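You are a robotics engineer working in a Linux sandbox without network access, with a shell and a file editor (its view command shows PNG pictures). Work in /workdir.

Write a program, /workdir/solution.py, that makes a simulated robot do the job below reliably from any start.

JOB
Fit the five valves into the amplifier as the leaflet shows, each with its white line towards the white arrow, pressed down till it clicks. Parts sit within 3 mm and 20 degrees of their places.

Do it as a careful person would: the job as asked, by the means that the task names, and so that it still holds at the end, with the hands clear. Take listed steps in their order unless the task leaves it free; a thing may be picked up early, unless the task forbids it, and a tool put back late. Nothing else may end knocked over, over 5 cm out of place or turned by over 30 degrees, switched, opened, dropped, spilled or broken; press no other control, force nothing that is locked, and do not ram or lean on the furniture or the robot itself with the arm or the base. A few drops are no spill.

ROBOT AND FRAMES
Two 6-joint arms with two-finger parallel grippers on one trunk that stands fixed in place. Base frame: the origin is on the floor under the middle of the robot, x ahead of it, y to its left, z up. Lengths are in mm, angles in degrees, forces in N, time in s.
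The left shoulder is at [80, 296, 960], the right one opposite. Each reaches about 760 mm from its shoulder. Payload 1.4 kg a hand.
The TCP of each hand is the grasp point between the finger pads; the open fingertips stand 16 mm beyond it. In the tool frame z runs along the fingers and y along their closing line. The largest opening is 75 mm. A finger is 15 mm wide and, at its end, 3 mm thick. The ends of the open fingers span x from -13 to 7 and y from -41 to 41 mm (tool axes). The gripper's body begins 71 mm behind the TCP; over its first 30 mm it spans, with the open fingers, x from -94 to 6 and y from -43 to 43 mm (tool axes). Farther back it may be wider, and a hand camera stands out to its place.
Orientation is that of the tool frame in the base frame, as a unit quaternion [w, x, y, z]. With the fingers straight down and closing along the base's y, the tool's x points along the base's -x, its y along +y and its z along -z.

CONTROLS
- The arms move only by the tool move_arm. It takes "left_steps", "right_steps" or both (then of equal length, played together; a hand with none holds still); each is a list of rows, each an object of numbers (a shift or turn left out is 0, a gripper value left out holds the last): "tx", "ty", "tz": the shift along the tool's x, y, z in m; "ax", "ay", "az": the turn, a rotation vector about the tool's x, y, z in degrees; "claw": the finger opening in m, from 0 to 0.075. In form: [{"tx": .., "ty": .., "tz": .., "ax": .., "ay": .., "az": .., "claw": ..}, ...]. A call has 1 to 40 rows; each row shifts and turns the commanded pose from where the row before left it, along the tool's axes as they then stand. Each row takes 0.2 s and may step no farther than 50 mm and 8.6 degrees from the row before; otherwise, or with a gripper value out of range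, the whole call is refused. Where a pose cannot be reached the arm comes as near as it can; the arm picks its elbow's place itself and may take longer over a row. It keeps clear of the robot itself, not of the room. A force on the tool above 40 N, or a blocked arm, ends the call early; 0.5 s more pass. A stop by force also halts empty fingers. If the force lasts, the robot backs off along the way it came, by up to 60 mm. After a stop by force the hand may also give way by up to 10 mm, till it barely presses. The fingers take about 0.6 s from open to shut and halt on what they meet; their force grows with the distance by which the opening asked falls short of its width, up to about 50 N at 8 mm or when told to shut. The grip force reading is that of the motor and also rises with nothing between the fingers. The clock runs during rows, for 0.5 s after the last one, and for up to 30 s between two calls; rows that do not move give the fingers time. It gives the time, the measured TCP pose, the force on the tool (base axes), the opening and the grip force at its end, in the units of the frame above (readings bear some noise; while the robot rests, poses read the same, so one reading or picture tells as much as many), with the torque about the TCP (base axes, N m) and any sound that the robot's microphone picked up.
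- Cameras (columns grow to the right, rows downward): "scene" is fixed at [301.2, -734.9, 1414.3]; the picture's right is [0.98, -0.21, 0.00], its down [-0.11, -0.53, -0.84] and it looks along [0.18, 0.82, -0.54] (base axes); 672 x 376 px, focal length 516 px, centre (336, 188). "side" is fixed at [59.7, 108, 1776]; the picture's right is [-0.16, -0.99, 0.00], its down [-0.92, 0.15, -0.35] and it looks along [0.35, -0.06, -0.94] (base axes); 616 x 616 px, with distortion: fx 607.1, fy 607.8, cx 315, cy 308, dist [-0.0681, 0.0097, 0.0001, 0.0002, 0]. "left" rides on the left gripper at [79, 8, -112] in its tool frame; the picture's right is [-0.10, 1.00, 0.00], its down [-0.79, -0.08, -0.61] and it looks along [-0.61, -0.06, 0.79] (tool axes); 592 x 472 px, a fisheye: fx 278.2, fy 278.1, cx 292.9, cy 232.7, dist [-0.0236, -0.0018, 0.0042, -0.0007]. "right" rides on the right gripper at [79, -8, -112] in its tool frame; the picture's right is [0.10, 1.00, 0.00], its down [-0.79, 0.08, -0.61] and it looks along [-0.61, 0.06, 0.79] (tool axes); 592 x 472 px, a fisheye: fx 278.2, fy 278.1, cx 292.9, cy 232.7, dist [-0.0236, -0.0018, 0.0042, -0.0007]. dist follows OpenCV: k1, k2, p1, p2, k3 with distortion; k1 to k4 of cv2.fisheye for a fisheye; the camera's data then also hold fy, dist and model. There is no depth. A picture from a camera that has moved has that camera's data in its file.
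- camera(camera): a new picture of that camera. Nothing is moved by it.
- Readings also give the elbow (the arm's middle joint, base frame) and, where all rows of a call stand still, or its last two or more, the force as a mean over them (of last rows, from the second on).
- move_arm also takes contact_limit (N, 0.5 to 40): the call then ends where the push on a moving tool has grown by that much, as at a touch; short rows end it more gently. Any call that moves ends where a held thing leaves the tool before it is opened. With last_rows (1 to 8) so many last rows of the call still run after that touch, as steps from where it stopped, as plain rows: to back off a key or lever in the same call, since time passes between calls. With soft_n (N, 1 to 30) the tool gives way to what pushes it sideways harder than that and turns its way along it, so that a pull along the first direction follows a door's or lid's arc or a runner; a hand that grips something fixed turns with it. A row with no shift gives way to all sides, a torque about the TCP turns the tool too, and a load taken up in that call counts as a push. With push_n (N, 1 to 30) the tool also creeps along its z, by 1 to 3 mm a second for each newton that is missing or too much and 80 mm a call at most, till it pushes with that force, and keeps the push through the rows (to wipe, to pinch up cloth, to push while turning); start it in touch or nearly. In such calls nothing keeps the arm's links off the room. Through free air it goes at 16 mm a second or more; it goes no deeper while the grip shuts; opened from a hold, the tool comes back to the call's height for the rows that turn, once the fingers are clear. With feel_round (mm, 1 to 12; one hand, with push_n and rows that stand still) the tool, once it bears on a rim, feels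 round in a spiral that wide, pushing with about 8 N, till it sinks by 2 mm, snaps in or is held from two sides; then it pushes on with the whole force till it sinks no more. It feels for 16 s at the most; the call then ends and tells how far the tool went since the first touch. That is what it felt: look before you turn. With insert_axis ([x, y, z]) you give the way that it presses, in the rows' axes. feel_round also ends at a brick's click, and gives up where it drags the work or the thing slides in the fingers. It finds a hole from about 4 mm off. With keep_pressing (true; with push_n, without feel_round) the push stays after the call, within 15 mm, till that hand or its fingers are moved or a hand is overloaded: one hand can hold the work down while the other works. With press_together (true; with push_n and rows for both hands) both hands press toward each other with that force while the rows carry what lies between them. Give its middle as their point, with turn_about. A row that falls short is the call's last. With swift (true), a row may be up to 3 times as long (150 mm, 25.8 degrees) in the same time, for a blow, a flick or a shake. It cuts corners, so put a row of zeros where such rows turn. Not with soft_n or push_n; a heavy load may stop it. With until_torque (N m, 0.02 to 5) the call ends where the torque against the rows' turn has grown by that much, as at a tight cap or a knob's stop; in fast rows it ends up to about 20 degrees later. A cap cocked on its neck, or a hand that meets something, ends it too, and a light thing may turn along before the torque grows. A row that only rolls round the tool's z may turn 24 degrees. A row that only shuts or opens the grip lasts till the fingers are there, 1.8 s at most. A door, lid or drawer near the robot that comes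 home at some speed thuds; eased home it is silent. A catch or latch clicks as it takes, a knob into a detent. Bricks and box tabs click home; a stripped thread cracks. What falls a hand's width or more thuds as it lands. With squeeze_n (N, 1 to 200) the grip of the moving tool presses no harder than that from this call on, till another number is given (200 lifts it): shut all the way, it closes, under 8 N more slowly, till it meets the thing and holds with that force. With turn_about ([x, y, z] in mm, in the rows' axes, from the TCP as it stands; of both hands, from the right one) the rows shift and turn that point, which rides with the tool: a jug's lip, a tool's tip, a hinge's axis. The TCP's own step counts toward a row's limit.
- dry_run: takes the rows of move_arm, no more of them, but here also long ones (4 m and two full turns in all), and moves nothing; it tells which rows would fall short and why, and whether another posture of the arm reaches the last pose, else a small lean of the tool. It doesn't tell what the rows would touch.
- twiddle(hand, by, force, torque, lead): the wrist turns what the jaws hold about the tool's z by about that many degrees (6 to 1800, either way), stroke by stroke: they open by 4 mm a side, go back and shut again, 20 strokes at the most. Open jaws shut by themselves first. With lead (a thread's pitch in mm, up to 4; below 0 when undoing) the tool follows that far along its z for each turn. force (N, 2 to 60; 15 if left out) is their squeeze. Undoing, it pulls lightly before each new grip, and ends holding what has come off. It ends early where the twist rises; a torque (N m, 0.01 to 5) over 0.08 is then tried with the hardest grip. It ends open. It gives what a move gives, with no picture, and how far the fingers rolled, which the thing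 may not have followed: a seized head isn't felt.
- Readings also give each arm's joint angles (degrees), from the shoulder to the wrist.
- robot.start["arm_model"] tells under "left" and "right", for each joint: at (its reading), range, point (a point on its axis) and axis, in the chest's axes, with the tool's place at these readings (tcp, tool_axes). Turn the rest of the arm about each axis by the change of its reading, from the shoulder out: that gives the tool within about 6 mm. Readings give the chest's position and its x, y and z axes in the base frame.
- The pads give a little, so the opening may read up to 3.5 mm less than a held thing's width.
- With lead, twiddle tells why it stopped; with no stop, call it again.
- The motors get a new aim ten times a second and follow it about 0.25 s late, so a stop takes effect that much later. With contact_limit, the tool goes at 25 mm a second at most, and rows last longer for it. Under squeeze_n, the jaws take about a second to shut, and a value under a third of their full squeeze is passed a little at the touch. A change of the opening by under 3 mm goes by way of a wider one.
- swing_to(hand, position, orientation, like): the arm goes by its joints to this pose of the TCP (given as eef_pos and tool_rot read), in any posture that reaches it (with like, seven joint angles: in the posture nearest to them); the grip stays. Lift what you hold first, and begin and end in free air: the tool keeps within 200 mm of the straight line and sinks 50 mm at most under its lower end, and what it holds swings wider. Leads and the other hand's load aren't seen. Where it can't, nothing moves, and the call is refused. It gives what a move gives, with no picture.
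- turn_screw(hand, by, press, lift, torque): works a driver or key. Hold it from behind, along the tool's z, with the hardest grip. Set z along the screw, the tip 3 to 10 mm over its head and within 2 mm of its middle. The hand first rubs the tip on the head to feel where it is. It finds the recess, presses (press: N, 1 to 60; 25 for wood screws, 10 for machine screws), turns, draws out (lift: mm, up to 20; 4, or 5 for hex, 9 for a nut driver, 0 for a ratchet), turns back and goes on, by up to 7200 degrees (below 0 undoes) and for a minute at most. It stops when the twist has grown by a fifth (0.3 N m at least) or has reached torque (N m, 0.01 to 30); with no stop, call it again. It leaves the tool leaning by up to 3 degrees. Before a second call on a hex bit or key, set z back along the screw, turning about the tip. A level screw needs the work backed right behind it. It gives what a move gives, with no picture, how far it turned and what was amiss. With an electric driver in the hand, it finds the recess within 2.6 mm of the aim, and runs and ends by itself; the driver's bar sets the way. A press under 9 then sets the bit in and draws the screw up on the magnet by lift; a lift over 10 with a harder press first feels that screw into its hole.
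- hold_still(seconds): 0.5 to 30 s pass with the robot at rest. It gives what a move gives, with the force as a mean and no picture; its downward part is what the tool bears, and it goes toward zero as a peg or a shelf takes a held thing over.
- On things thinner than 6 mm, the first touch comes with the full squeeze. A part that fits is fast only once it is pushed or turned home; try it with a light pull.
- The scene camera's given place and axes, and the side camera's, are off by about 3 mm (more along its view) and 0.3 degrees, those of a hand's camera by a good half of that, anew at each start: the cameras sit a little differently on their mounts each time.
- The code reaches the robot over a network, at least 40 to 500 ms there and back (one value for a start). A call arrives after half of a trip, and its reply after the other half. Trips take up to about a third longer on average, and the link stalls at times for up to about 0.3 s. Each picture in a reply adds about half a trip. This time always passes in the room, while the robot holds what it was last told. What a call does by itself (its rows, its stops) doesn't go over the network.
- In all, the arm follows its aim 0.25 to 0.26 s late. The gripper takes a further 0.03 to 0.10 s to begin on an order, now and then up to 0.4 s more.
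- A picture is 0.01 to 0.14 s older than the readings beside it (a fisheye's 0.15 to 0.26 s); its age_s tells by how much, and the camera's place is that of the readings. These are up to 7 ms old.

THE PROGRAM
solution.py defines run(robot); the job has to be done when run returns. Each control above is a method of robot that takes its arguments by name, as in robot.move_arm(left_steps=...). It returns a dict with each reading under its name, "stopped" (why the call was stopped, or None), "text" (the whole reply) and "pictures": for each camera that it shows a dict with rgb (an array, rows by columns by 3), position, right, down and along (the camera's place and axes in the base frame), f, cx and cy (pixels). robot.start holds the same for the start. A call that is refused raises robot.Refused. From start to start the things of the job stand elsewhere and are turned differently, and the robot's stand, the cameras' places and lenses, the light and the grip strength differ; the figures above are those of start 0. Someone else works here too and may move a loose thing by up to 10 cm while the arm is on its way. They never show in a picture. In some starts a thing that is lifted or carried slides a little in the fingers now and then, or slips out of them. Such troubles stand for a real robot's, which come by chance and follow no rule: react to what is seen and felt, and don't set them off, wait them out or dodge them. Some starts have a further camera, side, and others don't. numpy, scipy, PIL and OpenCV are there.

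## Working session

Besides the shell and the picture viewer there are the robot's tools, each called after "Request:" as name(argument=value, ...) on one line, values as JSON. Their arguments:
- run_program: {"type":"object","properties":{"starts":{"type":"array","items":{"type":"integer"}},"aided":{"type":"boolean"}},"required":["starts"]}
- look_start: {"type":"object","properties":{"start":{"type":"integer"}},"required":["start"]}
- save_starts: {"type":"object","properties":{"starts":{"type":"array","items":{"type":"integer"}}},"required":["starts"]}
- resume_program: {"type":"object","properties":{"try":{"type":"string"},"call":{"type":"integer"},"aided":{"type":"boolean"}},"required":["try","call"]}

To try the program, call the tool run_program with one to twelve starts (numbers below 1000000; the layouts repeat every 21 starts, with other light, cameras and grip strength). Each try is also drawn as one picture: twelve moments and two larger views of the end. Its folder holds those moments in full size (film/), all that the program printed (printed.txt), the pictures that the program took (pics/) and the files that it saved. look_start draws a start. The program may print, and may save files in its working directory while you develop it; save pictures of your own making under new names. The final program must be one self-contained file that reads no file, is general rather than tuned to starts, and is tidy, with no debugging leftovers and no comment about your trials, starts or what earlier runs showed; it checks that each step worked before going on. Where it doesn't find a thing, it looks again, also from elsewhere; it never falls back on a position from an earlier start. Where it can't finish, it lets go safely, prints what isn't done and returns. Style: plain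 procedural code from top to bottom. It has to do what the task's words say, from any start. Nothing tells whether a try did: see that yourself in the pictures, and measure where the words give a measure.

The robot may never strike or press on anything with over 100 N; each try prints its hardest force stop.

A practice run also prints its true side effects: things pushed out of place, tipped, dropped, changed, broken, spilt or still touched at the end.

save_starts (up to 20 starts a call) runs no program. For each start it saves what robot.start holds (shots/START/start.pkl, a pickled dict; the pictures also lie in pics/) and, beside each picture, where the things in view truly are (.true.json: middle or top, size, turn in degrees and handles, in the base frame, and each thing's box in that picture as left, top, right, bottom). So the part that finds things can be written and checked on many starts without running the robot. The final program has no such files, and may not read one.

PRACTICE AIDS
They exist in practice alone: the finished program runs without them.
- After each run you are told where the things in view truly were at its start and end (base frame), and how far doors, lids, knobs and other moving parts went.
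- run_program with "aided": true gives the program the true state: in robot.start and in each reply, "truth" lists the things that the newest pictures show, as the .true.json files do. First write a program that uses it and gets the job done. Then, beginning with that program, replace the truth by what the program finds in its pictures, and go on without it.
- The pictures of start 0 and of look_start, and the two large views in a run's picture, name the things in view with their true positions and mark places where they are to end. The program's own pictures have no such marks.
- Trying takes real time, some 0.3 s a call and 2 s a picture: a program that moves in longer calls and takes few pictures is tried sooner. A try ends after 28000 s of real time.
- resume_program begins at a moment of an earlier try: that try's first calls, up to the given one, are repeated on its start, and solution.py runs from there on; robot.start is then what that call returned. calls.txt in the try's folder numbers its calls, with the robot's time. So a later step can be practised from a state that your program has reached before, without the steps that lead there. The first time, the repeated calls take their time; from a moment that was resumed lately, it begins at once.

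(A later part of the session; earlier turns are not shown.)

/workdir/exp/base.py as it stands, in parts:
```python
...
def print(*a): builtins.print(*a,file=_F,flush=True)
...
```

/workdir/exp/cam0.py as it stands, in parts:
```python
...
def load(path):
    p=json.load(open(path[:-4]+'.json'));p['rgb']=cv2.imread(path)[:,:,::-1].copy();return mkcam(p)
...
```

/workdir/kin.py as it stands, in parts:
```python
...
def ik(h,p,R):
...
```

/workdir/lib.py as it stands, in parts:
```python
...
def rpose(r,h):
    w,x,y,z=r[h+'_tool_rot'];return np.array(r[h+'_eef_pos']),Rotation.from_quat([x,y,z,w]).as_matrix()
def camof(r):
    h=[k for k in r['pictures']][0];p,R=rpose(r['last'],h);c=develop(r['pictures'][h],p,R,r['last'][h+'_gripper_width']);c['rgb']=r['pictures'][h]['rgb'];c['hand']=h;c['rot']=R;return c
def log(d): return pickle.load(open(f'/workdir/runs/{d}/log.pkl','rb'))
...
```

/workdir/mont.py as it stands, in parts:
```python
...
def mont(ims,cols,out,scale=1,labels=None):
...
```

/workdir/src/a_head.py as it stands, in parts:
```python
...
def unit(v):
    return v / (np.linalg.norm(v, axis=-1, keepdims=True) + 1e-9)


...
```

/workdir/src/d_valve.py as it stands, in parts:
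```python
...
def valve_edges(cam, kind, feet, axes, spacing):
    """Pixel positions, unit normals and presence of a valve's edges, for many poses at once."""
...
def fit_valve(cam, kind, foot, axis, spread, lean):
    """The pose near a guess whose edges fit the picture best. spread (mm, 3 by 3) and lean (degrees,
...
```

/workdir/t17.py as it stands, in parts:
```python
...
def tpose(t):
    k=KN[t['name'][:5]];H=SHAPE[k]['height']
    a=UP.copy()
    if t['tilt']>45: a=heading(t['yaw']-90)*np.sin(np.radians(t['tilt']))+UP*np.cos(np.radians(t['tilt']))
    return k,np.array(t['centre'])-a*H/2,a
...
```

```bash
cd /workdir && cat kin.py && cat exp/base.py && cat exp/e6.py && cat exp/e8.py && cat mont.py && cat exp/kin0.py | head -60
```

```text
import numpy as np, pickle
from scipy.spatial.transform import Rotation as Rot
def rx(a):
    c,s=np.cos(np.radians(a)),np.sin(np.radians(a));return np.array([[1,0,0],[0,c,-s],[0,s,c]])
def ry(a):
    c,s=np.cos(np.radians(a)),np.sin(np.radians(a));return np.array([[c,0,s],[0,1,0],[-s,0,c]])
def rz(a):
    c,s=np.cos(np.radians(a)),np.sin(np.radians(a));return np.array([[c,-s,0],[s,c,0],[0,0,1]])
SG={'left':1,'right':-1}
def fk(h,q):
    s=SG[h]
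    R=rz(-s*q[0]);p=np.array([60,300*s,960.])+R@[20,0,0];P=[p]
    R=R@ry(q[1]);p=p+R@[0,0,264];P.append(p)
    R=R@ry(q[2]-90);p=p+R@[245,0,60];P.append(p)
    R=R@ry(q[3]);p=p+R@[74,0,0];P.append(p)
    R=R@rz(s*(q[4]-90))@rx(-s*q[5]);p=p+R@[166.3,0,-44]
    return p,R@ry(90),np.array(P)
def ik(h,p,R):
    s=SG[h]
    w=p-166.3*R[:,2]-44*R[:,0]-[60,300*s,960]
    az=np.degrees(np.arctan2(w[1],w[0]))
    M=rz(-az)@R@ry(-90)
    pitch=np.degrees(np.arctan2(-M[2,0],M[0,0]));yaw=np.degrees(np.arcsin(np.clip(M[1,0],-1,1)))
    N=rz(-yaw)@ry(-pitch)@M
    roll=np.degrees(np.arctan2(N[2,1],N[1,1]))
    r=np.hypot(w[0],w[1])-20-74*np.cos(np.radians(pitch));z=w[2]+74*np.sin(np.radians(pitch))
    d=np.hypot(r,z);L=np.hypot(245,60)
    if d>264+L or d<40: return None
    a=np.degrees(np.arctan2(r,z)-np.arccos((264**2+d*d-L*L)/(2*264*d)))
    b=180-np.degrees(np.arccos((264**2+L*L-d*d)/(2*264*L)))+np.degrees(np.arctan2(60,245))
    return np.array([-s*az,a,b,pitch-a-b+90,90+s*yaw,-s*roll])
LO=np.array([-148,-88,2,-88,2,-118]);HI=np.array([173,118,175,88,178,118])
def tool(psi,t,roll=0): return rz(psi)@ry(180-t)@rz(roll)
def margin(h,p,R):
    q=ik(h,np.array(p,float),R)
    if q is None: return -99
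    return min((q-LO).min(),(HI-q).min(),q[2]-14-10)
if __name__=='__main__':
    np.set_printoptions(precision=1,suppress=True,linewidth=150)
    for s in (0,1,2):
        d=pickle.load(open(f'shots/{s}/start.pkl','rb'))
        for h in ('left','right'):
            q=np.delete(d[h+'_joint angles'],2);p,R,P=fk(h,q)
            w,x,y,z=d[h+'_tool_rot'];R0=Rot.from_quat([x,y,z,w]).as_matrix()
            print(p,d[h+'_eef_pos'],np.abs(R-R0).max().round(4),q,ik(h,np.array(d[h+'_eef_pos']),R0))
    for name,h,p in [('V1 550,-150','right',(520,-60,845)),('V5','right',(520,-240,880)),('V1 600,-50','right',(570,40,845)),('V1 600,-50','left',(570,40,845)),('V3 600,-50','right',(570,-40,860)),('V1 650,-100','right',(620,-10,845)),('V3 650,-100','right',(620,-90,860)),('V5 650,-150','right',(620,-240,880)),('valve','left',(661,334,820)),('valve','left',(644,84,820)),('valve','left',(322,54,830)),('valve','left',(316,266,830)),('valve','left',(430,160,830))]:
        print(name,h,p)
        for t in (0,15,30,45,60,75,90):
            ok=[a for a in range(-180,180,5) if margin(h,p,tool(a,t))>3 and margin(h,np.array(p)+[0,0,40],tool(a,t))>3]
            segs=[];
            for a in ok:
                if segs and a-segs[-1][1]==5: segs[-1][1]=a
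                else: segs.append([a,a])
            print('   ',t,segs)
import time,builtins
_F=open('log.txt','w')
def print(*a): builtins.print(*a,file=_F,flush=True)
np.set_printoptions(precision=1,suppress=True,linewidth=170)
def pose(r,h):
    w,x,y,z=r[h+'_tool_rot'];return np.array(r[h+'_eef_pos']),Rot.from_quat([x,y,z,w]).as_matrix()
def rows(p0,R0,p1,R1,mm=30,deg=6):
    rv=Rot.from_matrix(R0.T@R1).as_rotvec();n=int(max(1,np.ceil(np.linalg.norm(p1-p0)/mm),np.ceil(np.degrees(np.linalg.norm(rv))/deg)))
    out=[];R=R0
    for i in range(n):
        t=R.T@(p1-p0)/n/1000;a=np.degrees(rv)/n
        out.append(dict(tx=t[0],ty=t[1],tz=t[2],ax=a[0],ay=a[1],az=a[2]));R=R@Rot.from_rotvec(rv/n).as_matrix()
    return out
LOG=[];S={};CMD={};TRUTH={}
def init(robot):
    S['robot']=robot;keep(robot.start)
    for h in SG: CMD[h]=pose(robot.start,h)
def keep(r,tag=''):
    if 'left_eef_pos' in r: S['r']=r
    else: r['last']={k:v for k,v in S['r'].items() if k not in('pictures','truth','text','last')}
    r['tag']=tag;r['cmd']=dict(CMD);LOG.append(r)
    if r.get('stopped') and 'left_eef_pos' in r:
        print('STOP',r['stopped'])
        for h in SG:
            if h+' hand' in r['stopped']: CMD[h]=pose(r,h)
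    for t in r.get('truth') or []:
        if isinstance(t,dict): TRUTH[t['name']]=t
    return r
def show(tag,h,p1,R1):
    r=S['r'];p,R=pose(r,h)
    print(tag,h[0],'t',r['time_s'],'err',p-p1,np.degrees(Rot.from_matrix(R@R1.T).as_rotvec()),'F',r[h+'_ft_force'],'w',r[h+'_gripper_width'],r['stopped'] or '')
def go(h,p1,R1,mm=30,tail=0,tag='go',**k):
    p1=np.array(p1,float);p,R=CMD[h];CMD[h]=(p1,R1)
    keep(S['robot'].move_arm(**{h+'_steps':rows(p,R,p1,R1,mm)+[{}]*tail},**k),tag)
    if tag: show(tag,h,p1,R1)
def fix(h,p1,R1,g=1,tag='fix'):
    p,R=pose(S['r'],h);pc,Rc=CMD[h]
    go(h,pc+g*(p1-p),Rot.from_rotvec(g*Rot.from_matrix(R1@R.T).as_rotvec()).as_matrix()@Rc,tag='');
    if tag: show(tag,h,p1,R1)
def swing(h,p1,R1,tag='swing'):
    x,y,z,w=Rot.from_matrix(R1).as_quat();CMD[h]=(np.array(p1,float),R1)
    keep(S['robot'].swing_to(hand=h,position=[float(v) for v in p1],orientation=[w,x,y,z]),tag)
    if tag: show(tag,h,p1,R1)
def snap(c,tag=''):
    return keep(S['robot'].camera(camera=c),tag)
def dump(): pickle.dump(LOG,open('log.pkl','wb'))
def joints(h): return np.delete(S['r'][h+'_joint angles'],2)
def qmeas(h): return ik(h,*pose(S['r'],h))
def qpath(h,qs,tag='',**k):
    out=[]
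    for q in qs:
        p,R,_=fk(h,q);out+=rows(*CMD[h],p,R,45,8);CMD[h]=(p,R)
    keep(S['robot'].move_arm(**{h+'_steps':out},**k),tag)
PLAY=np.array([.35,1.25,.9,1.,.6,.55])
def settle(h,p,R,tag='settle',**k):
    q=ik(h,np.array(p,float),R);A=PLAY*[2,1.7,-1.9,2.2,2.2,2.2]
    qpath(h,[q+A*a for a in (1,-.85,.7,-.55,.4,-.25,0) for i in range(2)]+[q],tag,**k)
    if tag: show(tag,h,p,R)
def creep(h,p,R,n=2,tail=3,tag='creep',**k):
    q=ik(h,np.array(p,float),R);q0=qmeas(h);d=q-q0;s=PLAY*np.clip(d/.15,-1,1)
    qpath(h,[q0+s+d*(i+1)/n for i in range(n)]+[q+s]*tail,tag,**k)
    if tag: show(tag,h,p,R)
def claw(h,w,n=3,**k):
    keep(S['robot'].move_arm(**{h+'_steps':[{'claw':w/1000}]*n},**k),'claw');r=S['r'];print('claw',w,r[h+'_gripper_width'],r[h+'_gripper_force'],r['stopped'] or '')
def truth(r,name,near):
    T=[t for t in r['truth'] if name in t['name']]
    return min(T,key=lambda t:np.linalg.norm(np.array(t['centre'][:2])-near[:2])) if T else None
def tr(r,name,near):
    t=truth(r,name,np.array(near));print('   TRUE',t and [t.get(k) for k in('centre','yaw','tilt','foot_top_z')]);return t
def extra():
    r=S['r'];print('   ',{k:v for k,v in r.items() if not k.startswith(('left','right','chest')) and k not in('pictures','truth','text','cmd','tag','time_s')})
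def jac(h,q):
    p,R,_=fk(h,q);J=[]
    for i in range(6):
        d=np.zeros(6);d[i]=.01;p2,R2,_=fk(h,q+d)
        J.append(np.r_[(p2-p)/1000,Rot.from_matrix(R2@R.T).as_rotvec()]/np.radians(.01))
    return np.array(J).T
KJ=np.array([80,80,80,10,10,10.])
def lean(h,q,F): return q-np.degrees(jac(h,q)[:3].T@np.array(F,float)/KJ)
def run(robot):
    init(robot);h='left'
    go('right',(350,-350,1000),tool(0,30),tail=1)
    A=np.array([550,-100.])
    for name,xy,yaw,zg,sy,ztop,psi2,tilt in [('small',(426,185),-75,832,100,820,-33,35),('power',(448,70),-68,838,8,824,-40,48),('rect',(560,109),-80,855,-97,824,-45,56)]:
        psi=psi2+yaw+90
        R=tool(psi,tilt);p=np.array([*xy,zg],float)
        go(h,(p[0]-40,p[1],980),R);claw(h,60)
        go(h,p-R[:,2]*50+(0,0,30),R,tail=1)
        settle(h,p-R[:,2]*25,R);creep(h,p,R,n=4)
        claw(h,0,5,squeeze_n=40);t=tr(snap(h,'gripped'),name,p);print('tcp',pose(S['r'],h)[0])
        go(h,CMD[h][0]+(0,0,40),R,mm=10)
        go(h,CMD[h][0]+(0,0,100),R)
        R2=tool(psi2,tilt);goal=np.array([A[0]-23.5,A[1]+sy,ztop+4]);up=zg-(781 if name=='small' else 760)
        p2=goal+(0,0,up+25);print('margin',margin(h,p2,R2))
        go(h,p2+(0,0,60),R2);go(h,p2,R2,tail=2);settle(h,p2,R2)
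        for k in range(5):
            t=tr(snap(h,'over'),name,goal);e=goal+(0,0,6 if k==0 else 0)-[*t['centre'][:2],t['foot_top_z'][0]]
            if k>0 and np.abs(e).max()<1.5: break
            if k<4: creep(h,pose(S['r'],h)[0]+e,pose(S['r'],h)[1],n=3)
        p0,R0=pose(S['r'],h);creep(h,p0+(0,0,-7),R0,n=3);tr(snap(h,'touch'),name,goal)
        for f in (3,6,9,12,15,18,21):
            q0=ik(h,p0+(0,0,pose(S['r'],h)[0][2]-p0[2]-2),R0)
            q=lean(h,q0,(0,0,f));qpath(h,[(q+ik(h,*CMD[h]))/2]+[q]*4,'press');r=S['r']
            print(f,'p',pose(r,h)[0]-p0,'F',r.get(h+'_mean force'));extra();tr(snap(h,'press'),name,goal)
            if r['stopped'] or 'click' in r['text']: break
        qpath(h,[qmeas(h)]*3,'relax');tr(snap(h,'relaxed'),name,goal)
        claw(h,50,5);print('after open',pose(S['r'],h)[0]-p0);tr(snap(h,'released'),name,goal)
        go(h,CMD[h][0]-R2[:,2]*40+(0,0,40),R2,mm=15,tail=2);tr(snap(h,'back'),name,goal)
        go(h,CMD[h][0]+(0,0,80),R2)
        dump()
def jgo(h,p,R,tail=3,tag=''):
    q1=ik(h,np.array(p,float),R);q0=ik(h,*CMD[h]);n=int(np.abs(q1-q0).max()/5)+1
    qs=[q0+(q1-q0)*(i+1)/n for i in range(n)]
    while len(qs)>15: qpath(h,qs[:15]);qs=qs[15:]
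    qpath(h,qs+[q1]*tail)
def run(robot):
    init(robot);T={}
    def note(r):
        for t in r['truth']: T[(t['name'],tuple(t['centre']))]=t
    note(robot.start)
    jgo('left',(330,400,1030),tool(0,20),0)
    jgo('right',(400,-150,1020),tool(15,25));note(snap('right','amp0'))
    A=np.array([t['centre'] for k,t in T.items() if k[0]=='valve amplifier'][0]);print(A)
    jgo('right',(A[0]-90,A[1]-30,930),tool(25,45));note(snap('right','amp1'))
    jgo('right',(A[0]-200,A[1]+120,1000),tool(45,30));note(snap('right','survey'))
    jgo('right',(300,-400,1030),tool(0,20),0)
    h='left'
    jgo(h,(A[0]-130,A[1]+110,1000),tool(-35,30));note(snap(h,'amp0'))
    jgo(h,(A[0]-90,A[1]+100,940),tool(-40,48));note(snap(h,'amp1'))
    for dx,dy,psi,t in [(-200,230,-10,28),(-200,420,0,28),(-80,230,-10,28),(-80,420,0,28)]:
        jgo(h,(A[0]+dx,A[1]+dy,1000),tool(psi,t));note(snap(h,'survey'))
    for k,t in list(T.items()):
        if not k[0].endswith('valve'): continue
        c=np.array(t['centre']);rad=np.degrees(np.arctan2(c[1]-300,c[0]-60))
        for da in(-35,35):
            R=tool(rad+da,40);p=np.array([*(c[:2]-35*rz(rad+da)[:2,0]),910])
            if margin(h,p,R)<8: continue
            jgo(h,p,R);snap(h,'look')['target']=t
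    LOG[0]['all']=list(T.values())
    dump()
import sys,cv2,numpy as np
def mont(ims,cols,out,scale=1,labels=None):
    ims=[cv2.resize(i,None,fx=scale,fy=scale,interpolation=cv2.INTER_CUBIC if scale>1 else cv2.INTER_AREA) for i in ims]
    h=max(i.shape[0] for i in ims);w=max(i.shape[1] for i in ims)
    rows=(len(ims)+cols-1)//cols
    M=np.zeros((rows*h,cols*w,3),np.uint8)
    for k,i in enumerate(ims):
        if i.ndim==2: i=np.dstack([i]*3)
        M[k//cols*h:k//cols*h+i.shape[0],k%cols*w:k%cols*w+i.shape[1]]=i
        if labels: cv2.putText(M,str(labels[k]),(k%cols*w+3,k//cols*h+14),0,0.45,(0,255,255),1)
    cv2.imwrite(out,M)
if __name__=='__main__':
    cols=int(sys.argv[1]);scale=float(sys.argv[2]);fs=sys.argv[3:]
    mont([cv2.imread(f) for f in fs],cols,'/workdir/m.png',scale,[f.split('/')[-1] for f in fs])
import numpy as np, pickle
from scipy.spatial.transform import Rotation as Rot
def rx(a):
    c,s=np.cos(np.radians(a)),np.sin(np.radians(a));return np.array([[1,0,0],[0,c,-s],[0,s,c]])
def ry(a):
    c,s=np.cos(np.radians(a)),np.sin(np.radians(a));return np.array([[c,0,s],[0,1,0],[-s,0,c]])
def rz(a):
    c,s=np.cos(np.radians(a)),np.sin(np.radians(a));return np.array([[c,-s,0],[s,c,0],[0,0,1]])
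SG={'left':1,'right':-1}
def fk(h,q):
    s=SG[h]
    R=rz(-s*q[0]);p=np.array([60,300*s,960.])+R@[20,0,0];P=[p]
    R=R@ry(q[1]);p=p+R@[0,0,264];P.append(p)
    R=R@ry(q[2]-90);p=p+R@[245,0,60];P.append(p)
    R=R@ry(q[3]);p=p+R@[74,0,0];P.append(p)
    R=R@rz(s*(q[4]-90))@rx(-s*q[5]);p=p+R@[166.3,0,-44]
    return p,R@ry(90),np.array(P)
def ik(h,p,R):
    s=SG[h]
    w=p-166.3*R[:,2]-44*R[:,0]-[60,300*s,960]
    az=np.degrees(np.arctan2(w[1],w[0]))
    M=rz(-az)@R@ry(-90)
    pitch=np.degrees(np.arctan2(-M[2,0],M[0,0]));yaw=np.degrees(np.arcsin(np.clip(M[1,0],-1,1)))
    N=rz(-yaw)@ry(-pitch)@M
    roll=np.degrees(np.arctan2(N[2,1],N[1,1]))
    r=np.hypot(w[0],w[1])-20-74*np.cos(np.radians(pitch));z=w[2]+74*np.sin(np.radians(pitch))
    d=np.hypot(r,z);L=np.hypot(245,60)
    if d>264+L or d<40: return None
    a=np.degrees(np.arctan2(r,z)-np.arccos((264**2+d*d-L*L)/(2*264*d)))
    b=180-np.degrees(np.arccos((264**2+L*L-d*d)/(2*264*L)))+np.degrees(np.arctan2(60,245))
    return np.array([-s*az,a,b,pitch-a-b+90,90+s*yaw,-s*roll])
LO=np.array([-148,-88,2,-88,2,-118]);HI=np.array([173,118,175,88,178,118])
def tool(psi,t,roll=0): return rz(psi)@ry(180-t)@rz(roll)
def margin(h,p,R):
    q=ik(h,np.array(p,float),R)
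    if q is None: return -99
    return min((q-LO).min(),(HI-q).min(),q[2]-14-10)
```

View /workdir/start0/pics/000_scene.png

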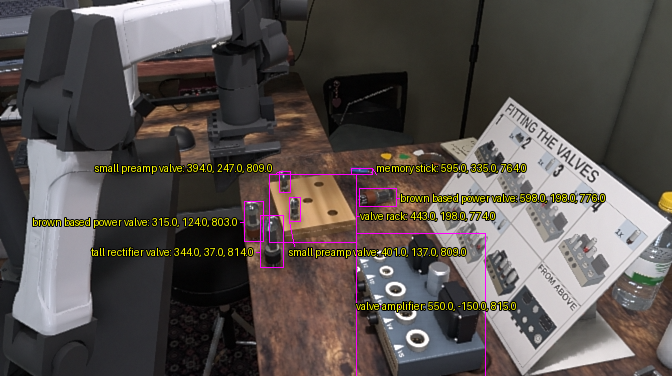

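```bash
cd /workdir && cat > t18.py <<'E'
from lib import *
from t17 import tpose
O=pickle.load(open('t17.pkl','rb'))
for j,o in enumerate(O):
    k,f,a=tpose(o['t']);print(j,o['d'],o['tag'],'R' if o['reg'] else '-',k[:4],f,o['t']['yaw'],o['t']['tilt'],round(np.linalg.norm(o['p']-f)))
E
python3 t18.py | awk '{printf "%s | ", $0; if (NR%2==0) print ""}' | tr -s ' '
```

```text
0 013_start16 gripped - smal [427. 186. 781.] -75.0 1 161 | 1 013_start16 over R smal [527. 5. 842.] -89.0 1 161 | 
2 013_start16 over R smal [528. 3. 832.] -89.0 1 160 | 3 013_start16 over R smal [527. 0. 825.] -89.0 1 160 | 
4 013_start16 touch R smal [527. 0. 820.] -89.0 1 160 | 5 013_start16 released R smal [527. 0. 813.] -89.0 0 162 | 
6 013_start16 back R smal [527. 0. 813.] -89.0 0 216 | 7 013_start16 gripped - powe [449. 71. 760.5] -68.0 2 165 | 
8 013_start16 over R powe [526. -86. 839.5] -90.0 3 165 | 9 013_start16 over R powe [525. -87. 832.5] -89.0 3 164 | 
10 013_start16 over R powe [525. -89. 826.5] -89.0 4 165 | 11 013_start16 over R powe [525. -90. 826.5] -89.0 4 165 | 
12 013_start16 over R powe [524. -90. 826.5] -89.0 5 166 | 13 013_start16 touch R powe [527. -92. 823.5] -89.0 4 165 | 
14 013_start16 released R powe [528. -92. 813.5] -89.0 1 165 | 15 013_start16 back R powe [528. -92. 813.5] -89.0 1 218 | 
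16 010_start16 gripped - smal [427. 187. 781.] -75.0 1 160 | 17 010_start16 over R smal [531. 6. 825.] -89.0 2 160 | 
18 010_start16 over R smal [534. 3. 822.] -89.0 1 159 | 19 010_start16 over R smal [540. -2. 820.] -89.0 2 159 | 
20 010_start16 over R smal [540. -2. 820.] -89.0 2 159 | 21 010_start16 released R smal [564.9 -20. 822.5] -88.0 87 157 | 
22 010_start16 back R smal [564.9 -20. 822.5] -88.0 87 219 | 23 009_start4 open - smal [383. 136. 781.] -70.0 0 157 | 
24 009_start4 gripped - smal [384. 138. 782.] -69.0 2 155 | 25 009_start4 lifted - smal [385. 137. 803.] -69.0 2 157 | 
26 009_start4 leaflet R smal [574. 31. 915.] -73.0 3 159 | 27 009_start4 over spot - smal [398. -79. 768.] -99.0 2 155 | 
28 009_start4 down - smal [398. -79. 761.] -99.0 2 154 | 29 009_start4 released - smal [397. -80. 760.] -99.0 0 154 | 
30 009_start4 back - smal [397. -80. 760.] -99.0 0 213 | 31 009_start4 open - powe [387. 312. 759.5] -130.0 0 171 | 
32 009_start4 gripped - powe [387. 312. 760.5] -130.0 1 170 | 33 009_start4 lifted - powe [389. 311. 783.5] -130.0 1 171 | 
34 009_start4 leaflet R powe [569. 30. 891.5] -155.0 1 173 | 35 009_start4 over spot - powe [387. -16. 770.5] 179.0 1 169 | 
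36 009_start4 down - powe [387. -17. 760.5] 179.0 1 168 | 37 009_start4 released - powe [386. -17. 760.5] 179.0 0 167 | 
38 009_start4 back - powe [386. -17. 760.5] 179.0 0 228 | 39 009_start4 open - rect [533. 300. 760.] -111.0 0 182 | 
40 009_start4 gripped - rect [533. 302. 760.] -112.0 2 180 | 41 009_start4 lifted - rect [527. 301. 766.] -112.0 3 182 | 
42 009_start4 leaflet R rect [564. 28. 871.] -137.0 2 183 | 43 009_start4 over spot - rect [324. 62. 770.] -162.0 2 178 | 
44 009_start4 down - rect [324. 62. 761.] -162.0 5 176 | 45 009_start4 released - rect [320. 64. 760.] -162.0 0 174 | 
46 009_start4 back - rect [320. 64. 760.] -162.0 0 241 | 47 014_start42 look - smal [401. 137. 781.] -61.0 0 234 | 
48 014_start42 look - smal [401. 137. 781.] -61.0 0 232 | 49 014_start42 look - smal [394. 247. 781.] -116.0 0 232 | 
50 014_start42 look - smal [394. 247. 781.] -116.0 0 234 | 51 014_start42 look - powe [315. 124. 759.5] 92.0 0 248 | 
52 014_start42 look - powe [315. 124. 759.5] 92.0 0 250 | 53 014_start42 look - powe [555.3 189.7 777.5] 101.0 92 229 | 
54 014_start42 look - powe [555.3 189.7 777.5] 101.0 92 213 | 55 014_start42 look - rect [344. 37. 760.] 103.0 0 250 | 
56 014_start42 look - rect [344. 37. 760.] 103.0 0 248 | 57 014_start47 look - smal [399. 86. 781.] -61.0 0 234 | 
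58 014_start47 look - smal [399. 86. 781.] -61.0 0 233 | 59 014_start47 look - smal [392. 196. 781.] -116.0 0 232 | 
60 014_start47 look - smal [392. 196. 781.] -116.0 0 233 | 61 014_start47 look - powe [359. 27. 759.5] -116.0 0 254 | 
62 014_start47 look - powe [359. 27. 759.5] -116.0 0 252 | 63 014_start47 look - powe [558. 258. 760.5] -85.0 0 252 | 
64 014_start47 look - powe [558. 258. 760.5] -85.0 0 252 | 65 014_start47 look - rect [524.5 206.6 774.4] 110.0 84 232 | 
66 014_start47 look - rect [524.5 206.6 774.4] 110.0 84 209 | 67 014_start48 look - smal [398. 205. 781.] -69.0 0 237 | 
68 014_start48 look - smal [398. 205. 781.] -69.0 0 234 | 69 014_start48 look - smal [405. 315. 781.] -124.0 0 233 | 
70 014_start48 look - smal [405. 315. 781.] -124.0 0 233 | 71 014_start48 look - powe [447. 374. 759.5] -111.0 0 252 | 
72 014_start48 look - powe [447. 374. 759.5] -111.0 0 252 | 73 014_start48 look - powe [432.5 38.6 777.5] 178.0 92 271 | 
74 014_start48 look R powe [432.5 38.6 777.5] 178.0 92 244 | 75 014_start48 look - rect [553. 310. 760.] -152.0 0 253 | 
76 014_start48 look - rect [553. 310. 760.] -152.0 0 252 | 77 014_start50 look - smal [402. 69. 781.] -77.0 0 234 | 
78 014_start50 look - smal [402. 69. 781.] -77.0 0 233 | 79 014_start50 look - smal [426. 177. 781.] -132.0 0 233 | 
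80 014_start50 look - smal [426. 177. 781.] -132.0 0 233 | 81 014_start50 look - powe [540. 248. 759.5] -97.0 0 252 | 
82 014_start50 look - powe [540. 248. 759.5] -97.0 0 252 | 83 014_start50 look - powe [318. 122. 759.5] 122.0 0 250 | 
84 014_start50 look - powe [318. 122. 759.5] 122.0 0 248 | 85 014_start50 look - rect [322. 54. 760.] 71.0 0 252 | 
86 014_start50 look - rect [322. 54. 760.] 71.0 0 252 | 87 014_start61 look - smal [468. 116. 781.] -51.0 0 236 | 
88 014_start61 look R smal [468. 116. 781.] -51.0 0 226 | 89 014_start61 look - smal [442. 223. 781.] -106.0 0 233 | 
90 014_start61 look - smal [442. 223. 781.] -106.0 0 232 | 91 014_start61 look - powe [327. 245. 759.5] 172.0 0 250 | 
92 014_start61 look - powe [327. 245. 759.5] 172.0 0 250 | 93 014_start61 look - powe [339. 130. 759.5] 63.0 0 252 | 
94 014_start61 look - powe [339. 130. 759.5] 63.0 0 249 | 95 014_start61 look - rect [399. 286. 760.] -140.0 0 251 | 
96 014_start61 look - rect [399. 286. 760.] -140.0 0 250 | 
```

```bash
cd /workdir && cat > t18.py <<'E'
from lib import *
from t17 import tpose
O=pickle.load(open('t17.pkl','rb'))
LG={}
def getcam(o):
    if o['d'] not in LG: LG[o['d']]=log(o['d'])
    c=camof(LG[o['d']][o['i']]);c.update(p=o['p'],R=o['R']);return c
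def vview(c,k,f,a,s=2,box=(130,170),dots=True):
    uv,al,pr=valve_edges(c,k,f[None],a[None],3);uv=uv[0][pr[0]>0]
    m=(uv.min(0)+uv.max(0))/2;lo=np.clip(m-np.array(box)/2,0,np.array([592,472])-box).astype(int);hi=lo+box
    im=cv2.resize(c['rgb'][lo[1]:hi[1],lo[0]:hi[0],::-1],None,fx=s,fy=s,interpolation=cv2.INTER_CUBIC);im=(255*(im/255.)**.65).astype(np.uint8)
    if dots:
        for u in uv: 
            x,y=((u-lo+.5)*s).astype(int)
            if 0<=x<im.shape[1] and 0<=y<im.shape[0]: im[y,x]=(0,255,0)
    return im[::-1,::-1].copy()
if __name__=='__main__':
    ims=[];lab=[]
    for j in [int(x) for x in sys.argv[1:]]:
        o=O[j];c=getcam(o);k,f,a=tpose(o['t']);t=time.time()
        d=unit(f+a*30-c['p']);r=unit(np.cross(d,UP));u=np.cross(r,d)
        f2,a2,s=fit_valve(c,k,f,a,np.array([r*12,u*12,d*8]),np.diag([3,3,3.]))
        print(j,k,f2-f,'ray',(f2-f)@np.array([r,u,d]).T,np.degrees(np.cross(a,a2)),round(s,2),round(time.time()-t,2))
        ims.append(vview(c,k,f2,a2));lab.append(f'{j} {s:.2f}')
    mont(ims,6,'m.png',1,labels=lab)
E
python3 t18.py 1 3 6 8 11 15 26 42 39 47 49 51 53 55 57 61 65 74
```

```text
1 small [ 8.1 -3.7 -5.6] ray [-1.9 -0.6 10.4] [-0.3  1.2  0. ] 0.42 0.29
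3 small [ 6.4 -2.8 -7.2] ray [-1.6 -3.   9.4] [-0.4  2.9  0. ] 0.43 0.23
6 small [  9.2  -4.6 -10. ] ray [-1.7 -1.  14.2] [-1.4 -0.7  0. ] 0.49 0.27
8 power [-3.6  1.6  2.1] ray [ 1.3  0.1 -4.3] [ 0.7  3.8 -0. ] 0.38 0.59
11 power [-2.9  0.   1.5] ray [ 2.   0.3 -2.6] [-1.1  3.3  0. ] 0.39 0.33
15 power [-3.   1.2  1.6] ray [ 1.2 -0.6 -3.3] [ 0.4  2.6 -0. ] 0.53 0.36
26 small [-0.   1.3 -1.7] ray [-1.1 -1.8 -0. ] [-0.8  0.8  0. ] 0.37 0.42
42 rectifier [ 1.5 -1.7 -0.6] ray [0.6 0.9 2.1] [-1.4  2.3  0. ] 0.56 0.74
39 rectifier [ 6.9 -1.4 -0.3] ray [1.  3.8 5.9] [ 2.4 -2.3  0. ] 0.45 0.42
47 small [ 8.2 -3.1 11.4] ray [-5.9 13.  -1.8] [-4.2 -5.8  0. ] 0.37 0.39
49 small [9.  6.2 9.1] ray [-10.8   8.   -4.6] [-1.9 -7.   0. ] 0.46 0.23
51 power [11.7 -6.6 10.2] ray [-9.3 14.   0.1] [-1.6 -4.2  0. ] 0.55 0.52
53 power [10.6  1.4  5.4] ray [-9.3  7.6 -0.1] [ 1.1 -5.5  1. ] 0.55 0.4
55 rectifier [ 10.2 -17.6   8.9] ray [-7.4 19.3  8. ] [-2.5 -4.4  0. ] 0.54 0.4
57 small [ 2.3 -6.7 14.4] ray [ 0.2 15.7 -3.3] [-3.3 -5.4  0. ] 0.4 0.2
61 power [  0.3 -13.3  16.5] ray [ 2.1 21.  -1.3] [-5. -3.  0.] 0.55 0.4
65 rectifier [ 12.5 -10.2  16.7] ray [-3.7 22.9 -1.5] [-0.8  2.8 -2.2] 0.2 0.4
74 power [  5.9 -20.3  -6.1] ray [20.1  0.4  9. ] [2.4 0.  3.3] 0.26 0.66
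```

View /workdir/m.png

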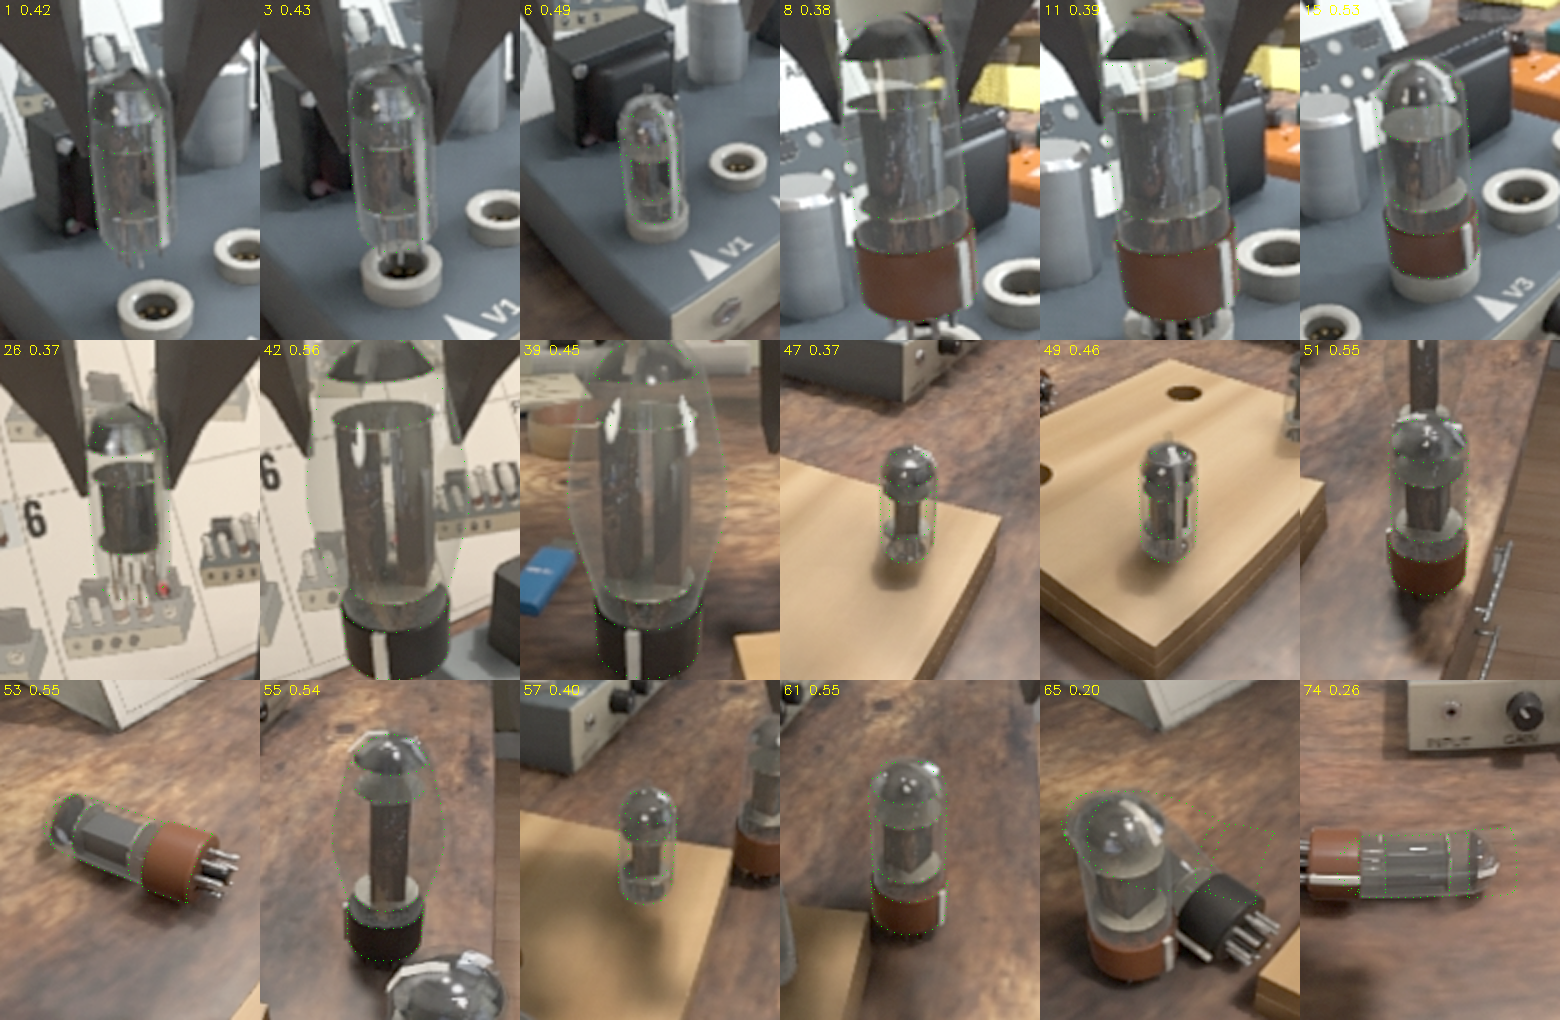

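```bash
cd /workdir && cat > t19.py <<'E'
from lib import *
import kin
np.set_printoptions(precision=2)
for d in ['014_start42','014_start47','014_start48','014_start50','014_start61','013_start16','009_start4']:
    L=log(d)
    for h in ('left','right'):
        prev=None;up=[[] for i in range(6)];dn=[[] for i in range(6)]
        for r in L:
            if h+'_eef_pos' not in r: continue
            if h not in r['cmd']: continue
            qc=kin.ik(h,*r['cmd'][h]);q=kin.ik(h,*rpose(r,h))
            if qc is None: continue
            if prev is not None and r['tag'] not in('press','settle','relax') and not r.get('stopped'):
                for i in range(6):
                    if q[i]-prev[i]>1: up[i].append(qc[i]-q[i])
                    if q[i]-prev[i]<-1: dn[i].append(qc[i]-q[i])
            prev=q
        f=lambda a:'%5.2f(%.2f)'%(np.median(a),np.median(np.abs(a-np.median(a)))) if len(a) else '     -     '
        print(d[-7:],h[0],'up',*[f(np.array(a)) for a in up]);print('         ','dn',*[f(np.array(a)) for a in dn])
E
python3 t19.py; python3 - <<'E'
import pickle
L=pickle.load(open('/workdir/runs/013_start16/log.pkl','rb'))
r=[r for r in L if r['tag']=='press'][4]
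print(r['text'][:1500]);print([k for k in r])
E
```

```text
start42 l up  0.22(0.09)  1.02(0.06)  0.83(0.13)  0.33(0.67)  0.89(0.26)  0.79(0.18)
          dn -0.08(0.18) -0.97(0.27) -0.95(0.23) -0.82(0.13) -0.86(0.39) -0.61(0.22)
start42 r up  0.41(0.00)  1.60(0.00)  0.48(0.15)  0.59(0.27)  0.66(0.19)  0.85(0.00)
          dn -0.33(0.01) -0.94(0.02) -1.42(0.00) -0.95(0.16) -1.04(0.01) -0.60(0.00)
start47 l up  0.30(0.12)  1.05(0.12)  0.84(0.10)  0.53(0.23)  0.84(0.10)  0.92(0.21)
          dn -0.26(0.13) -1.10(0.18) -0.98(0.31) -0.83(0.31) -0.79(0.13) -0.56(0.10)
start47 r up -0.04(0.00)  1.05(0.00)  0.61(0.23)  1.12(0.06)  0.61(0.11)  0.33(0.00)
          dn -0.42(0.03) -1.04(0.25) -1.22(0.00) -1.02(0.37) -0.93(0.20) -0.41(0.11)
start48 l up  0.37(0.07)  1.26(0.11)  0.49(0.27)  0.88(0.10)  0.88(0.36)  0.69(0.23)
          dn -0.28(0.08) -0.64(0.08) -1.45(0.12) -0.54(0.17) -0.75(0.16) -0.65(0.19)
start48 r up  0.15(0.20)  1.36(0.22)  0.65(0.28)  0.77(0.30)  0.47(0.00)  0.53(0.00)
          dn -0.60(0.00) -0.59(0.33) -1.25(0.07) -0.79(0.00) -0.83(0.29) -0.96(0.19)
start50 l up  0.39(0.14)  1.06(0.19)  0.76(0.17)  0.56(0.09)  0.83(0.21)  0.69(0.18)
          dn -0.17(0.07) -0.94(0.21) -1.31(0.21) -0.77(0.31) -0.78(0.17) -0.68(0.29)
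start50 r up -0.10(0.00)  0.84(0.00)  0.87(0.27)  1.23(0.07)  0.36(0.00)  0.31(0.00)
          dn -0.35(0.11) -1.37(0.08) -1.14(0.00) -1.14(0.36) -0.64(0.22) -0.80(0.34)
start61 l up  0.23(0.16)  0.57(0.05)  0.58(0.18)  0.93(0.00)  0.75(0.32)  0.87(0.41)
          dn -0.13(0.11) -1.02(0.21) -0.52(0.47) -0.65(0.28) -0.90(0.43) -0.64(0.34)
start61 r up  0.21(0.01)  0.52(0.00)  1.05(0.01)  0.46(0.17)  0.69(0.14)  0.62(0.02)
          dn -0.44(0.06) -0.75(0.00) -0.32(0.20) -1.28(0.00) -0.90(0.29) -0.95(0.22)
start16 l up  0.44(0.10)  1.22(0.25)  0.73(0.10)  1.86(0.90)  1.40(0.59)  1.36(0.00)
          dn -0.41(0.03) -1.17(0.06) -1.07(0.32) -1.05(0.28) -0.90(0.00) -0.93(0.01)
start16 r up      -           -           -           -           -           -     
          dn      -           -           -           -           -           -     
_start4 l up  0.26(0.10)  1.05(0.20)  0.52(0.15)  1.10(0.36)  0.77(0.23)  0.60(0.11)
          dn -0.18(0.16) -0.82(0.15) -1.08(0.23) -1.35(0.22) -0.91(0.39) -1.06(0.24)
_start4 r up  0.18(0.09)  1.11(0.13) -0.87(0.23)  0.95(0.63)  0.97(0.02)  0.88(0.04)
          dn -0.05(0.05) -1.14(0.37) -0.43(0.24) -1.19(0.08) -0.95(0.13) -0.86(0.14)
time_s: 37.5
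left_eef_pos: [524.5, -3.4, 867.1]
left_tool_rot: [0.286, 0.268, 0.916, -0.086]
left_ft_force: [2.0, -1.8, 8.5]
left_mean force: [2.09, -1.38, 8.44]
left_wrist_torque: [0.03, 0.01, -0.01]
left_gripper_width: 19.6
left_gripper_force: 35.7
left_joint angles: [33.1, 45.5, 0.0, 71.0, 28.9, 90.0, 0.5]
left_elbow: [233.3, 184.2, 1145.0]
right_eef_pos: [347.8, -350.8, 999.9]
right_tool_rot: [0.254, 0.003, 0.967, -0.003]
right_ft_force: [1.5, -0.3, 1.6]
right_mean force: [0.93, 0.37, 1.11]
right_wrist_torque: [0.0, 0.07, -0.05]
right_gripper_width: 74.8
right_gripper_force: 0.0
right_joint angles: [-11.5, -12.8, 0.0, 113.5, 50.3, 84.8, -9.8]
right_elbow: [22.6, -293.3, 1216.6]
left joints allow a turn about the tool's z of: [120.0, -120.0]
chest position: [-0.0, 0.0, 959.9]
chest axes: [[1.0, 0.0, 0.0001], [0.0, 1.0, 0.0], [-0.0001, 0.0, 1.0]]
['stopped', 'text', 'time_s', 'left_eef_pos', 'left_tool_rot', 'left_ft_force', 'left_mean force', 'left_wrist_torque', 'left_gripper_width', 'left_gripper_force', 'left_joint angles', 'left_elbow', 'right_eef_pos', 'right_tool_rot', 'right_ft_force', 'right_mean force', 'right_wrist_torque', 'right_gripper_width', 'right_gripper_force', 'right_joint angles', 'right_elbow', "left joints allow a turn about the tool's z of", 'chest position', 'chest axes', 'truth', 'pictures', 'tag', 'cmd']
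```

```bash
cd /workdir && python3 - <<'E'
import json,glob
for s in range(21):
    T={}
    for f in glob.glob(f'shots/{s}/pics/*.true.json')+glob.glob(f'shots/{s+21}/pics/*.true.json'):
        d=json.load(open(f));d=d if isinstance(d,list) else d.get('things',d)
        for t in d:
            c=t.get('centre') or t.get('top') or t.get('middle')
            T[(t['name'],tuple(round(x/4) for x in c))]=t
    out=[]
    for k,t in sorted(T.items()):
        c=t.get('centre') or t.get('top');n=t['name']
        n={'small preamp valve':'s','brown based power valve':'P','tall rectifier valve':'R','valve amplifier':'AMP','valve rack':'rack'}.get(n,n)
        out.append(f"{n}({c[0]:.0f},{c[1]:.0f},{t.get('yaw',0):.0f}"+(f" L" if t.get('tilt',0)>40 and len(n)<2 else '')+(f" z{c[2]:.0f} {[round(x) for x in t.get('size',[])]}" if len(n)>4 else '')+")")
    print(s,*out)
E
```

```text
0 P(315,124,92) P(598,198,101 L) computer mouse(147,593,8 z783 [86, 124, 46]) memory stick(595,335,70 z764 [17, 8, 53]) s(394,247,-116) s(401,137,-61) R(344,37,103) AMP(550,-150,-90) rack(443,198,-86)
1 P(317,138,95) P(333,313,63) drive gain knob(666,-298,0 z803 []) drive pedal(630,-315,-90 z778 [66, 36, 120]) drive pedal footswitch(594,-315,0 z806 []) drive tone knob(666,-332,0 z803 []) echo mix knob(666,-452,0 z803 []) echo pedal(630,-435,-90 z778 [66, 36, 120]) echo pedal footswitch(594,-435,0 z806 []) echo time knob(666,-418,0 z803 []) patch lead plug(699,-419,-90 z778 [13, 13, 62]) patch lead plug(699,-331,-90 z778 [13, 13, 62]) s(386,248,-120) s(387,138,-65) R(565,172,-140) AMP(550,-100,-90) rack(431,196,-90)
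2 back arrow key(29,661,0 z769 []) P(391,411,-92) P(600,207,-129) computer mouse(197,693,8 z783 [86, 124, 46]) down arrow key(47,663,0 z769 []) drive gain knob(716,-248,0 z803 []) drive pedal(680,-265,-90 z778 [66, 36, 120]) drive pedal footswitch(644,-265,0 z806 []) drive tone knob(716,-282,0 z803 []) echo mix knob(716,-402,0 z803 []) echo pedal(680,-385,-90 z778 [66, 36, 120]) echo pedal footswitch(644,-385,0 z806 []) echo time knob(716,-368,0 z803 []) forward arrow key(65,664,0 z769 []) mouse button(185,716,0 z794 []) patch lead plug(749,-281,-90 z778 [13, 13, 62]) scroll wheel(197,729,0 z786 []) second shift key(57,682,0 z770 []) s(426,241,-69) s(435,351,-124) R(497,131,94) AMP(600,-50,-90) rack(476,295,-94)
3 back arrow key(79,611,0 z769 []) P(422,190,-114) P(661,334,-7) computer mouse(247,643,8 z783 [86, 124, 46]) down arrow key(97,613,0 z769 []) enter key(101,650,0 z772 []) forward arrow key(115,614,0 z769 []) hash key(106,668,0 z773 []) menu key(60,610,0 z769 []) mouse button(235,666,0 z794 []) scroll wheel(247,679,0 z786 []) second shift key(107,632,0 z770 []) s(529,287,-113) s(543,177,-58) R(469,311,-15) up arrow key(82,630,0 z770 []) rack(581,241,-83)
4 P(387,312,-130) P(548,225,-38) computer mouse(147,593,8 z783 [86, 124, 46]) memory stick(595,335,70 z764 [17, 8, 53]) mouse button(135,616,0 z794 []) scroll wheel(147,629,0 z786 []) s(383,136,-70) s(392,246,-125) R(533,300,-111) AMP(550,-150,-90) rack(432,190,-95)
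5 back arrow key(-21,561,0 z769 []) P(359,27,-116) P(558,258,-85) computer mouse(147,593,8 z783 [86, 124, 46]) down arrow key(-3,563,0 z769 []) enter key(1,600,0 z772 []) forward arrow key(15,564,0 z769 []) guitar pick(680,399,0 z760 [28, 31, 1]) hash key(6,618,0 z773 []) memory stick(595,335,70 z764 [17, 8, 53]) mouse button(135,616,0 z794 []) scroll wheel(147,629,0 z786 []) second shift key(7,582,0 z770 []) s(392,196,-116) s(399,86,-61) R(575,225,110 L) up arrow key(-18,580,0 z770 []) AMP(550,-150,-90) rack(441,147,-86)
6 P(434,82,178 L) P(447,374,-111) drive gain knob(716,-248,0 z803 []) drive pedal(680,-265,-90 z778 [66, 36, 120]) drive pedal footswitch(644,-265,0 z806 []) drive tone knob(716,-282,0 z803 []) echo mix knob(716,-402,0 z803 []) echo pedal(680,-385,-90 z778 [66, 36, 120]) echo pedal footswitch(644,-385,0 z806 []) echo time knob(716,-368,0 z803 []) memory stick(645,435,70 z764 [17, 8, 53]) patch lead plug(749,-281,-90 z778 [13, 13, 62]) s(398,205,-69) s(405,315,-124) R(553,310,-152) AMP(600,-50,-90) rack(446,260,-94)
7 P(326,117,-40) P(388,305,160) computer mouse(147,593,8 z783 [86, 124, 46]) guitar pick(680,399,0 z760 [28, 31, 1]) memory stick(595,335,70 z764 [17, 8, 53]) mouse button(135,616,0 z794 []) scroll wheel(147,629,0 z786 []) s(397,117,-65) s(397,227,-120) R(563,195,-19) AMP(550,-150,-90) rack(442,175,-90)
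8 P(318,122,122) P(540,248,-97) computer mouse(147,593,8 z783 [86, 124, 46]) memory stick(595,335,70 z764 [17, 8, 53]) s(402,69,-77) s(426,177,-132) R(322,54,71) AMP(550,-150,-90) rack(459,116,-102)
9 P(316,266,-172) P(494,83,-116) computer mouse(147,643,8 z783 [86, 124, 46]) memory stick(595,385,70 z764 [17, 8, 53]) s(383,177,-65) s(384,287,-120) R(534,299,-70) AMP(550,-100,-90) rack(428,234,-90)
10 back arrow key(79,561,0 z769 []) P(412,213,-167) P(517,303,164) computer mouse(247,593,8 z783 [86, 124, 46]) down arrow key(97,563,0 z769 []) enter key(101,600,0 z772 []) forward arrow key(115,564,0 z769 []) hash key(106,618,0 z773 []) mouse button(235,616,0 z794 []) scroll wheel(247,629,0 z786 []) second shift key(107,582,0 z770 []) slash key(63,578,0 z770 []) s(487,109,-65) s(488,219,-120) R(651,217,-40) up arrow key(82,580,0 z770 []) rack(532,167,-90)
11 P(515,294,3) P(644,84,-15) computer mouse(247,593,8 z783 [86, 124, 46]) memory stick(695,335,70 z764 [17, 8, 53]) mouse button(235,616,0 z794 []) scroll wheel(247,629,0 z786 []) s(497,117,-65) s(497,227,-120) R(424,149,50) rack(542,175,-90)
12 P(490,269,0) P(561,160,61) computer mouse(147,593,8 z783 [86, 124, 46]) memory stick(595,335,70 z764 [17, 8, 53]) s(353,216,-118) s(357,106,-63) R(416,53,50) AMP(550,-150,-90) rack(400,166,-88)
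13 P(488,300,32) P(570,243,94) computer mouse(147,593,8 z783 [86, 124, 46]) memory stick(595,335,70 z764 [17, 8, 53]) s(360,79,-70) s(370,189,-125) R(551,112,-49) AMP(550,-150,-90) rack(410,133,-95)
14 P(387,348,-78) P(479,376,103) computer mouse(147,643,8 z783 [86, 124, 46]) drive gain knob(666,-298,0 z803 []) drive pedal(630,-315,-90 z778 [66, 36, 120]) drive pedal footswitch(594,-315,0 z806 []) drive tone knob(666,-332,0 z803 []) echo pedal(630,-435,-90 z778 [66, 36, 120]) echo time knob(666,-418,0 z803 []) forward arrow key(15,614,0 z769 []) mouse button(135,666,0 z794 []) scroll wheel(147,679,0 z786 []) s(363,175,-73) s(378,284,-128) R(558,268,-149) AMP(550,-100,-90)
15 back arrow key(-21,561,0 z769 []) backspace key(0,636,0 z774 []) P(434,173,142) P(550,48,-66) computer mouse(147,593,8 z783 [86, 124, 46]) down arrow key(-3,563,0 z769 []) enter key(1,600,0 z772 []) forward arrow key(15,564,0 z769 []) hash key(6,618,0 z773 []) mouse button(135,616,0 z794 []) scroll wheel(147,629,0 z786 []) second shift key(7,582,0 z770 []) s(481,139,-67) s(485,249,-122) R(414,23,45) up arrow key(-18,580,0 z770 [])
16 P(334,233,-3) P(448,70,-68) drive gain knob(666,-298,0 z803 []) drive pedal(630,-315,-90 z778 [66, 36, 120]) drive pedal footswitch(594,-315,0 z806 []) drive tone knob(666,-332,0 z803 []) echo mix knob(666,-452,0 z803 []) echo pedal(630,-435,-90 z778 [66, 36, 120]) echo pedal footswitch(594,-435,0 z806 []) echo time knob(666,-418,0 z803 []) memory stick(595,385,70 z764 [17, 8, 53]) patch lead plug(699,-331,-90 z778 [13, 13, 62]) s(426,185,-75) s(445,293,-130) R(560,109,-80) AMP(550,-100,-90) rack(481,234,-100)
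17 P(517,121,177) P(535,207,84) memory stick(595,335,70 z764 [17, 8, 53]) s(388,174,-77) s(410,282,-132) R(420,41,164) AMP(550,-150,-90) rack(444,222,-102)
18 P(488,318,48) P(593,64,34) computer mouse(247,593,8 z783 [86, 124, 46]) mouse button(235,616,0 z794 []) s(474,148,-76) s(494,256,-131) R(481,39,129) rack(529,196,-101)
19 P(327,245,172) P(339,130,63) drive gain knob(666,-298,0 z803 []) drive pedal(630,-315,-90 z778 [66, 36, 120]) drive pedal footswitch(594,-315,0 z806 []) drive tone knob(666,-332,0 z803 []) echo mix knob(666,-452,0 z803 []) echo pedal(630,-435,-90 z778 [66, 36, 120]) echo pedal footswitch(594,-435,0 z806 []) echo time knob(666,-418,0 z803 []) patch lead plug(699,-331,-90 z778 [13, 13, 62]) s(442,223,-106) s(468,116,-51) R(399,286,-140) AMP(550,-100,-90) rack(498,183,-76)
20 P(548,294,106) P(570,202,17) computer mouse(147,593,8 z783 [86, 124, 46]) memory stick(595,335,70 z764 [17, 8, 53]) mouse button(135,616,0 z794 []) s(397,117,-65) s(397,227,-120) R(330,140,125) AMP(550,-150,-90) rack(442,175,-90)
```

```bash
cd /workdir && python3 - <<'E'
import cv2
from mont import mont
mont([cv2.imread(f'shots/{s}/pics/000_scene.png') for s in (1,2,3,6,10,11,15,18,19)],3,'m.png',0.85,labels=[1,2,3,6,10,11,15,18,19])
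E
```

```text
(no output)
```

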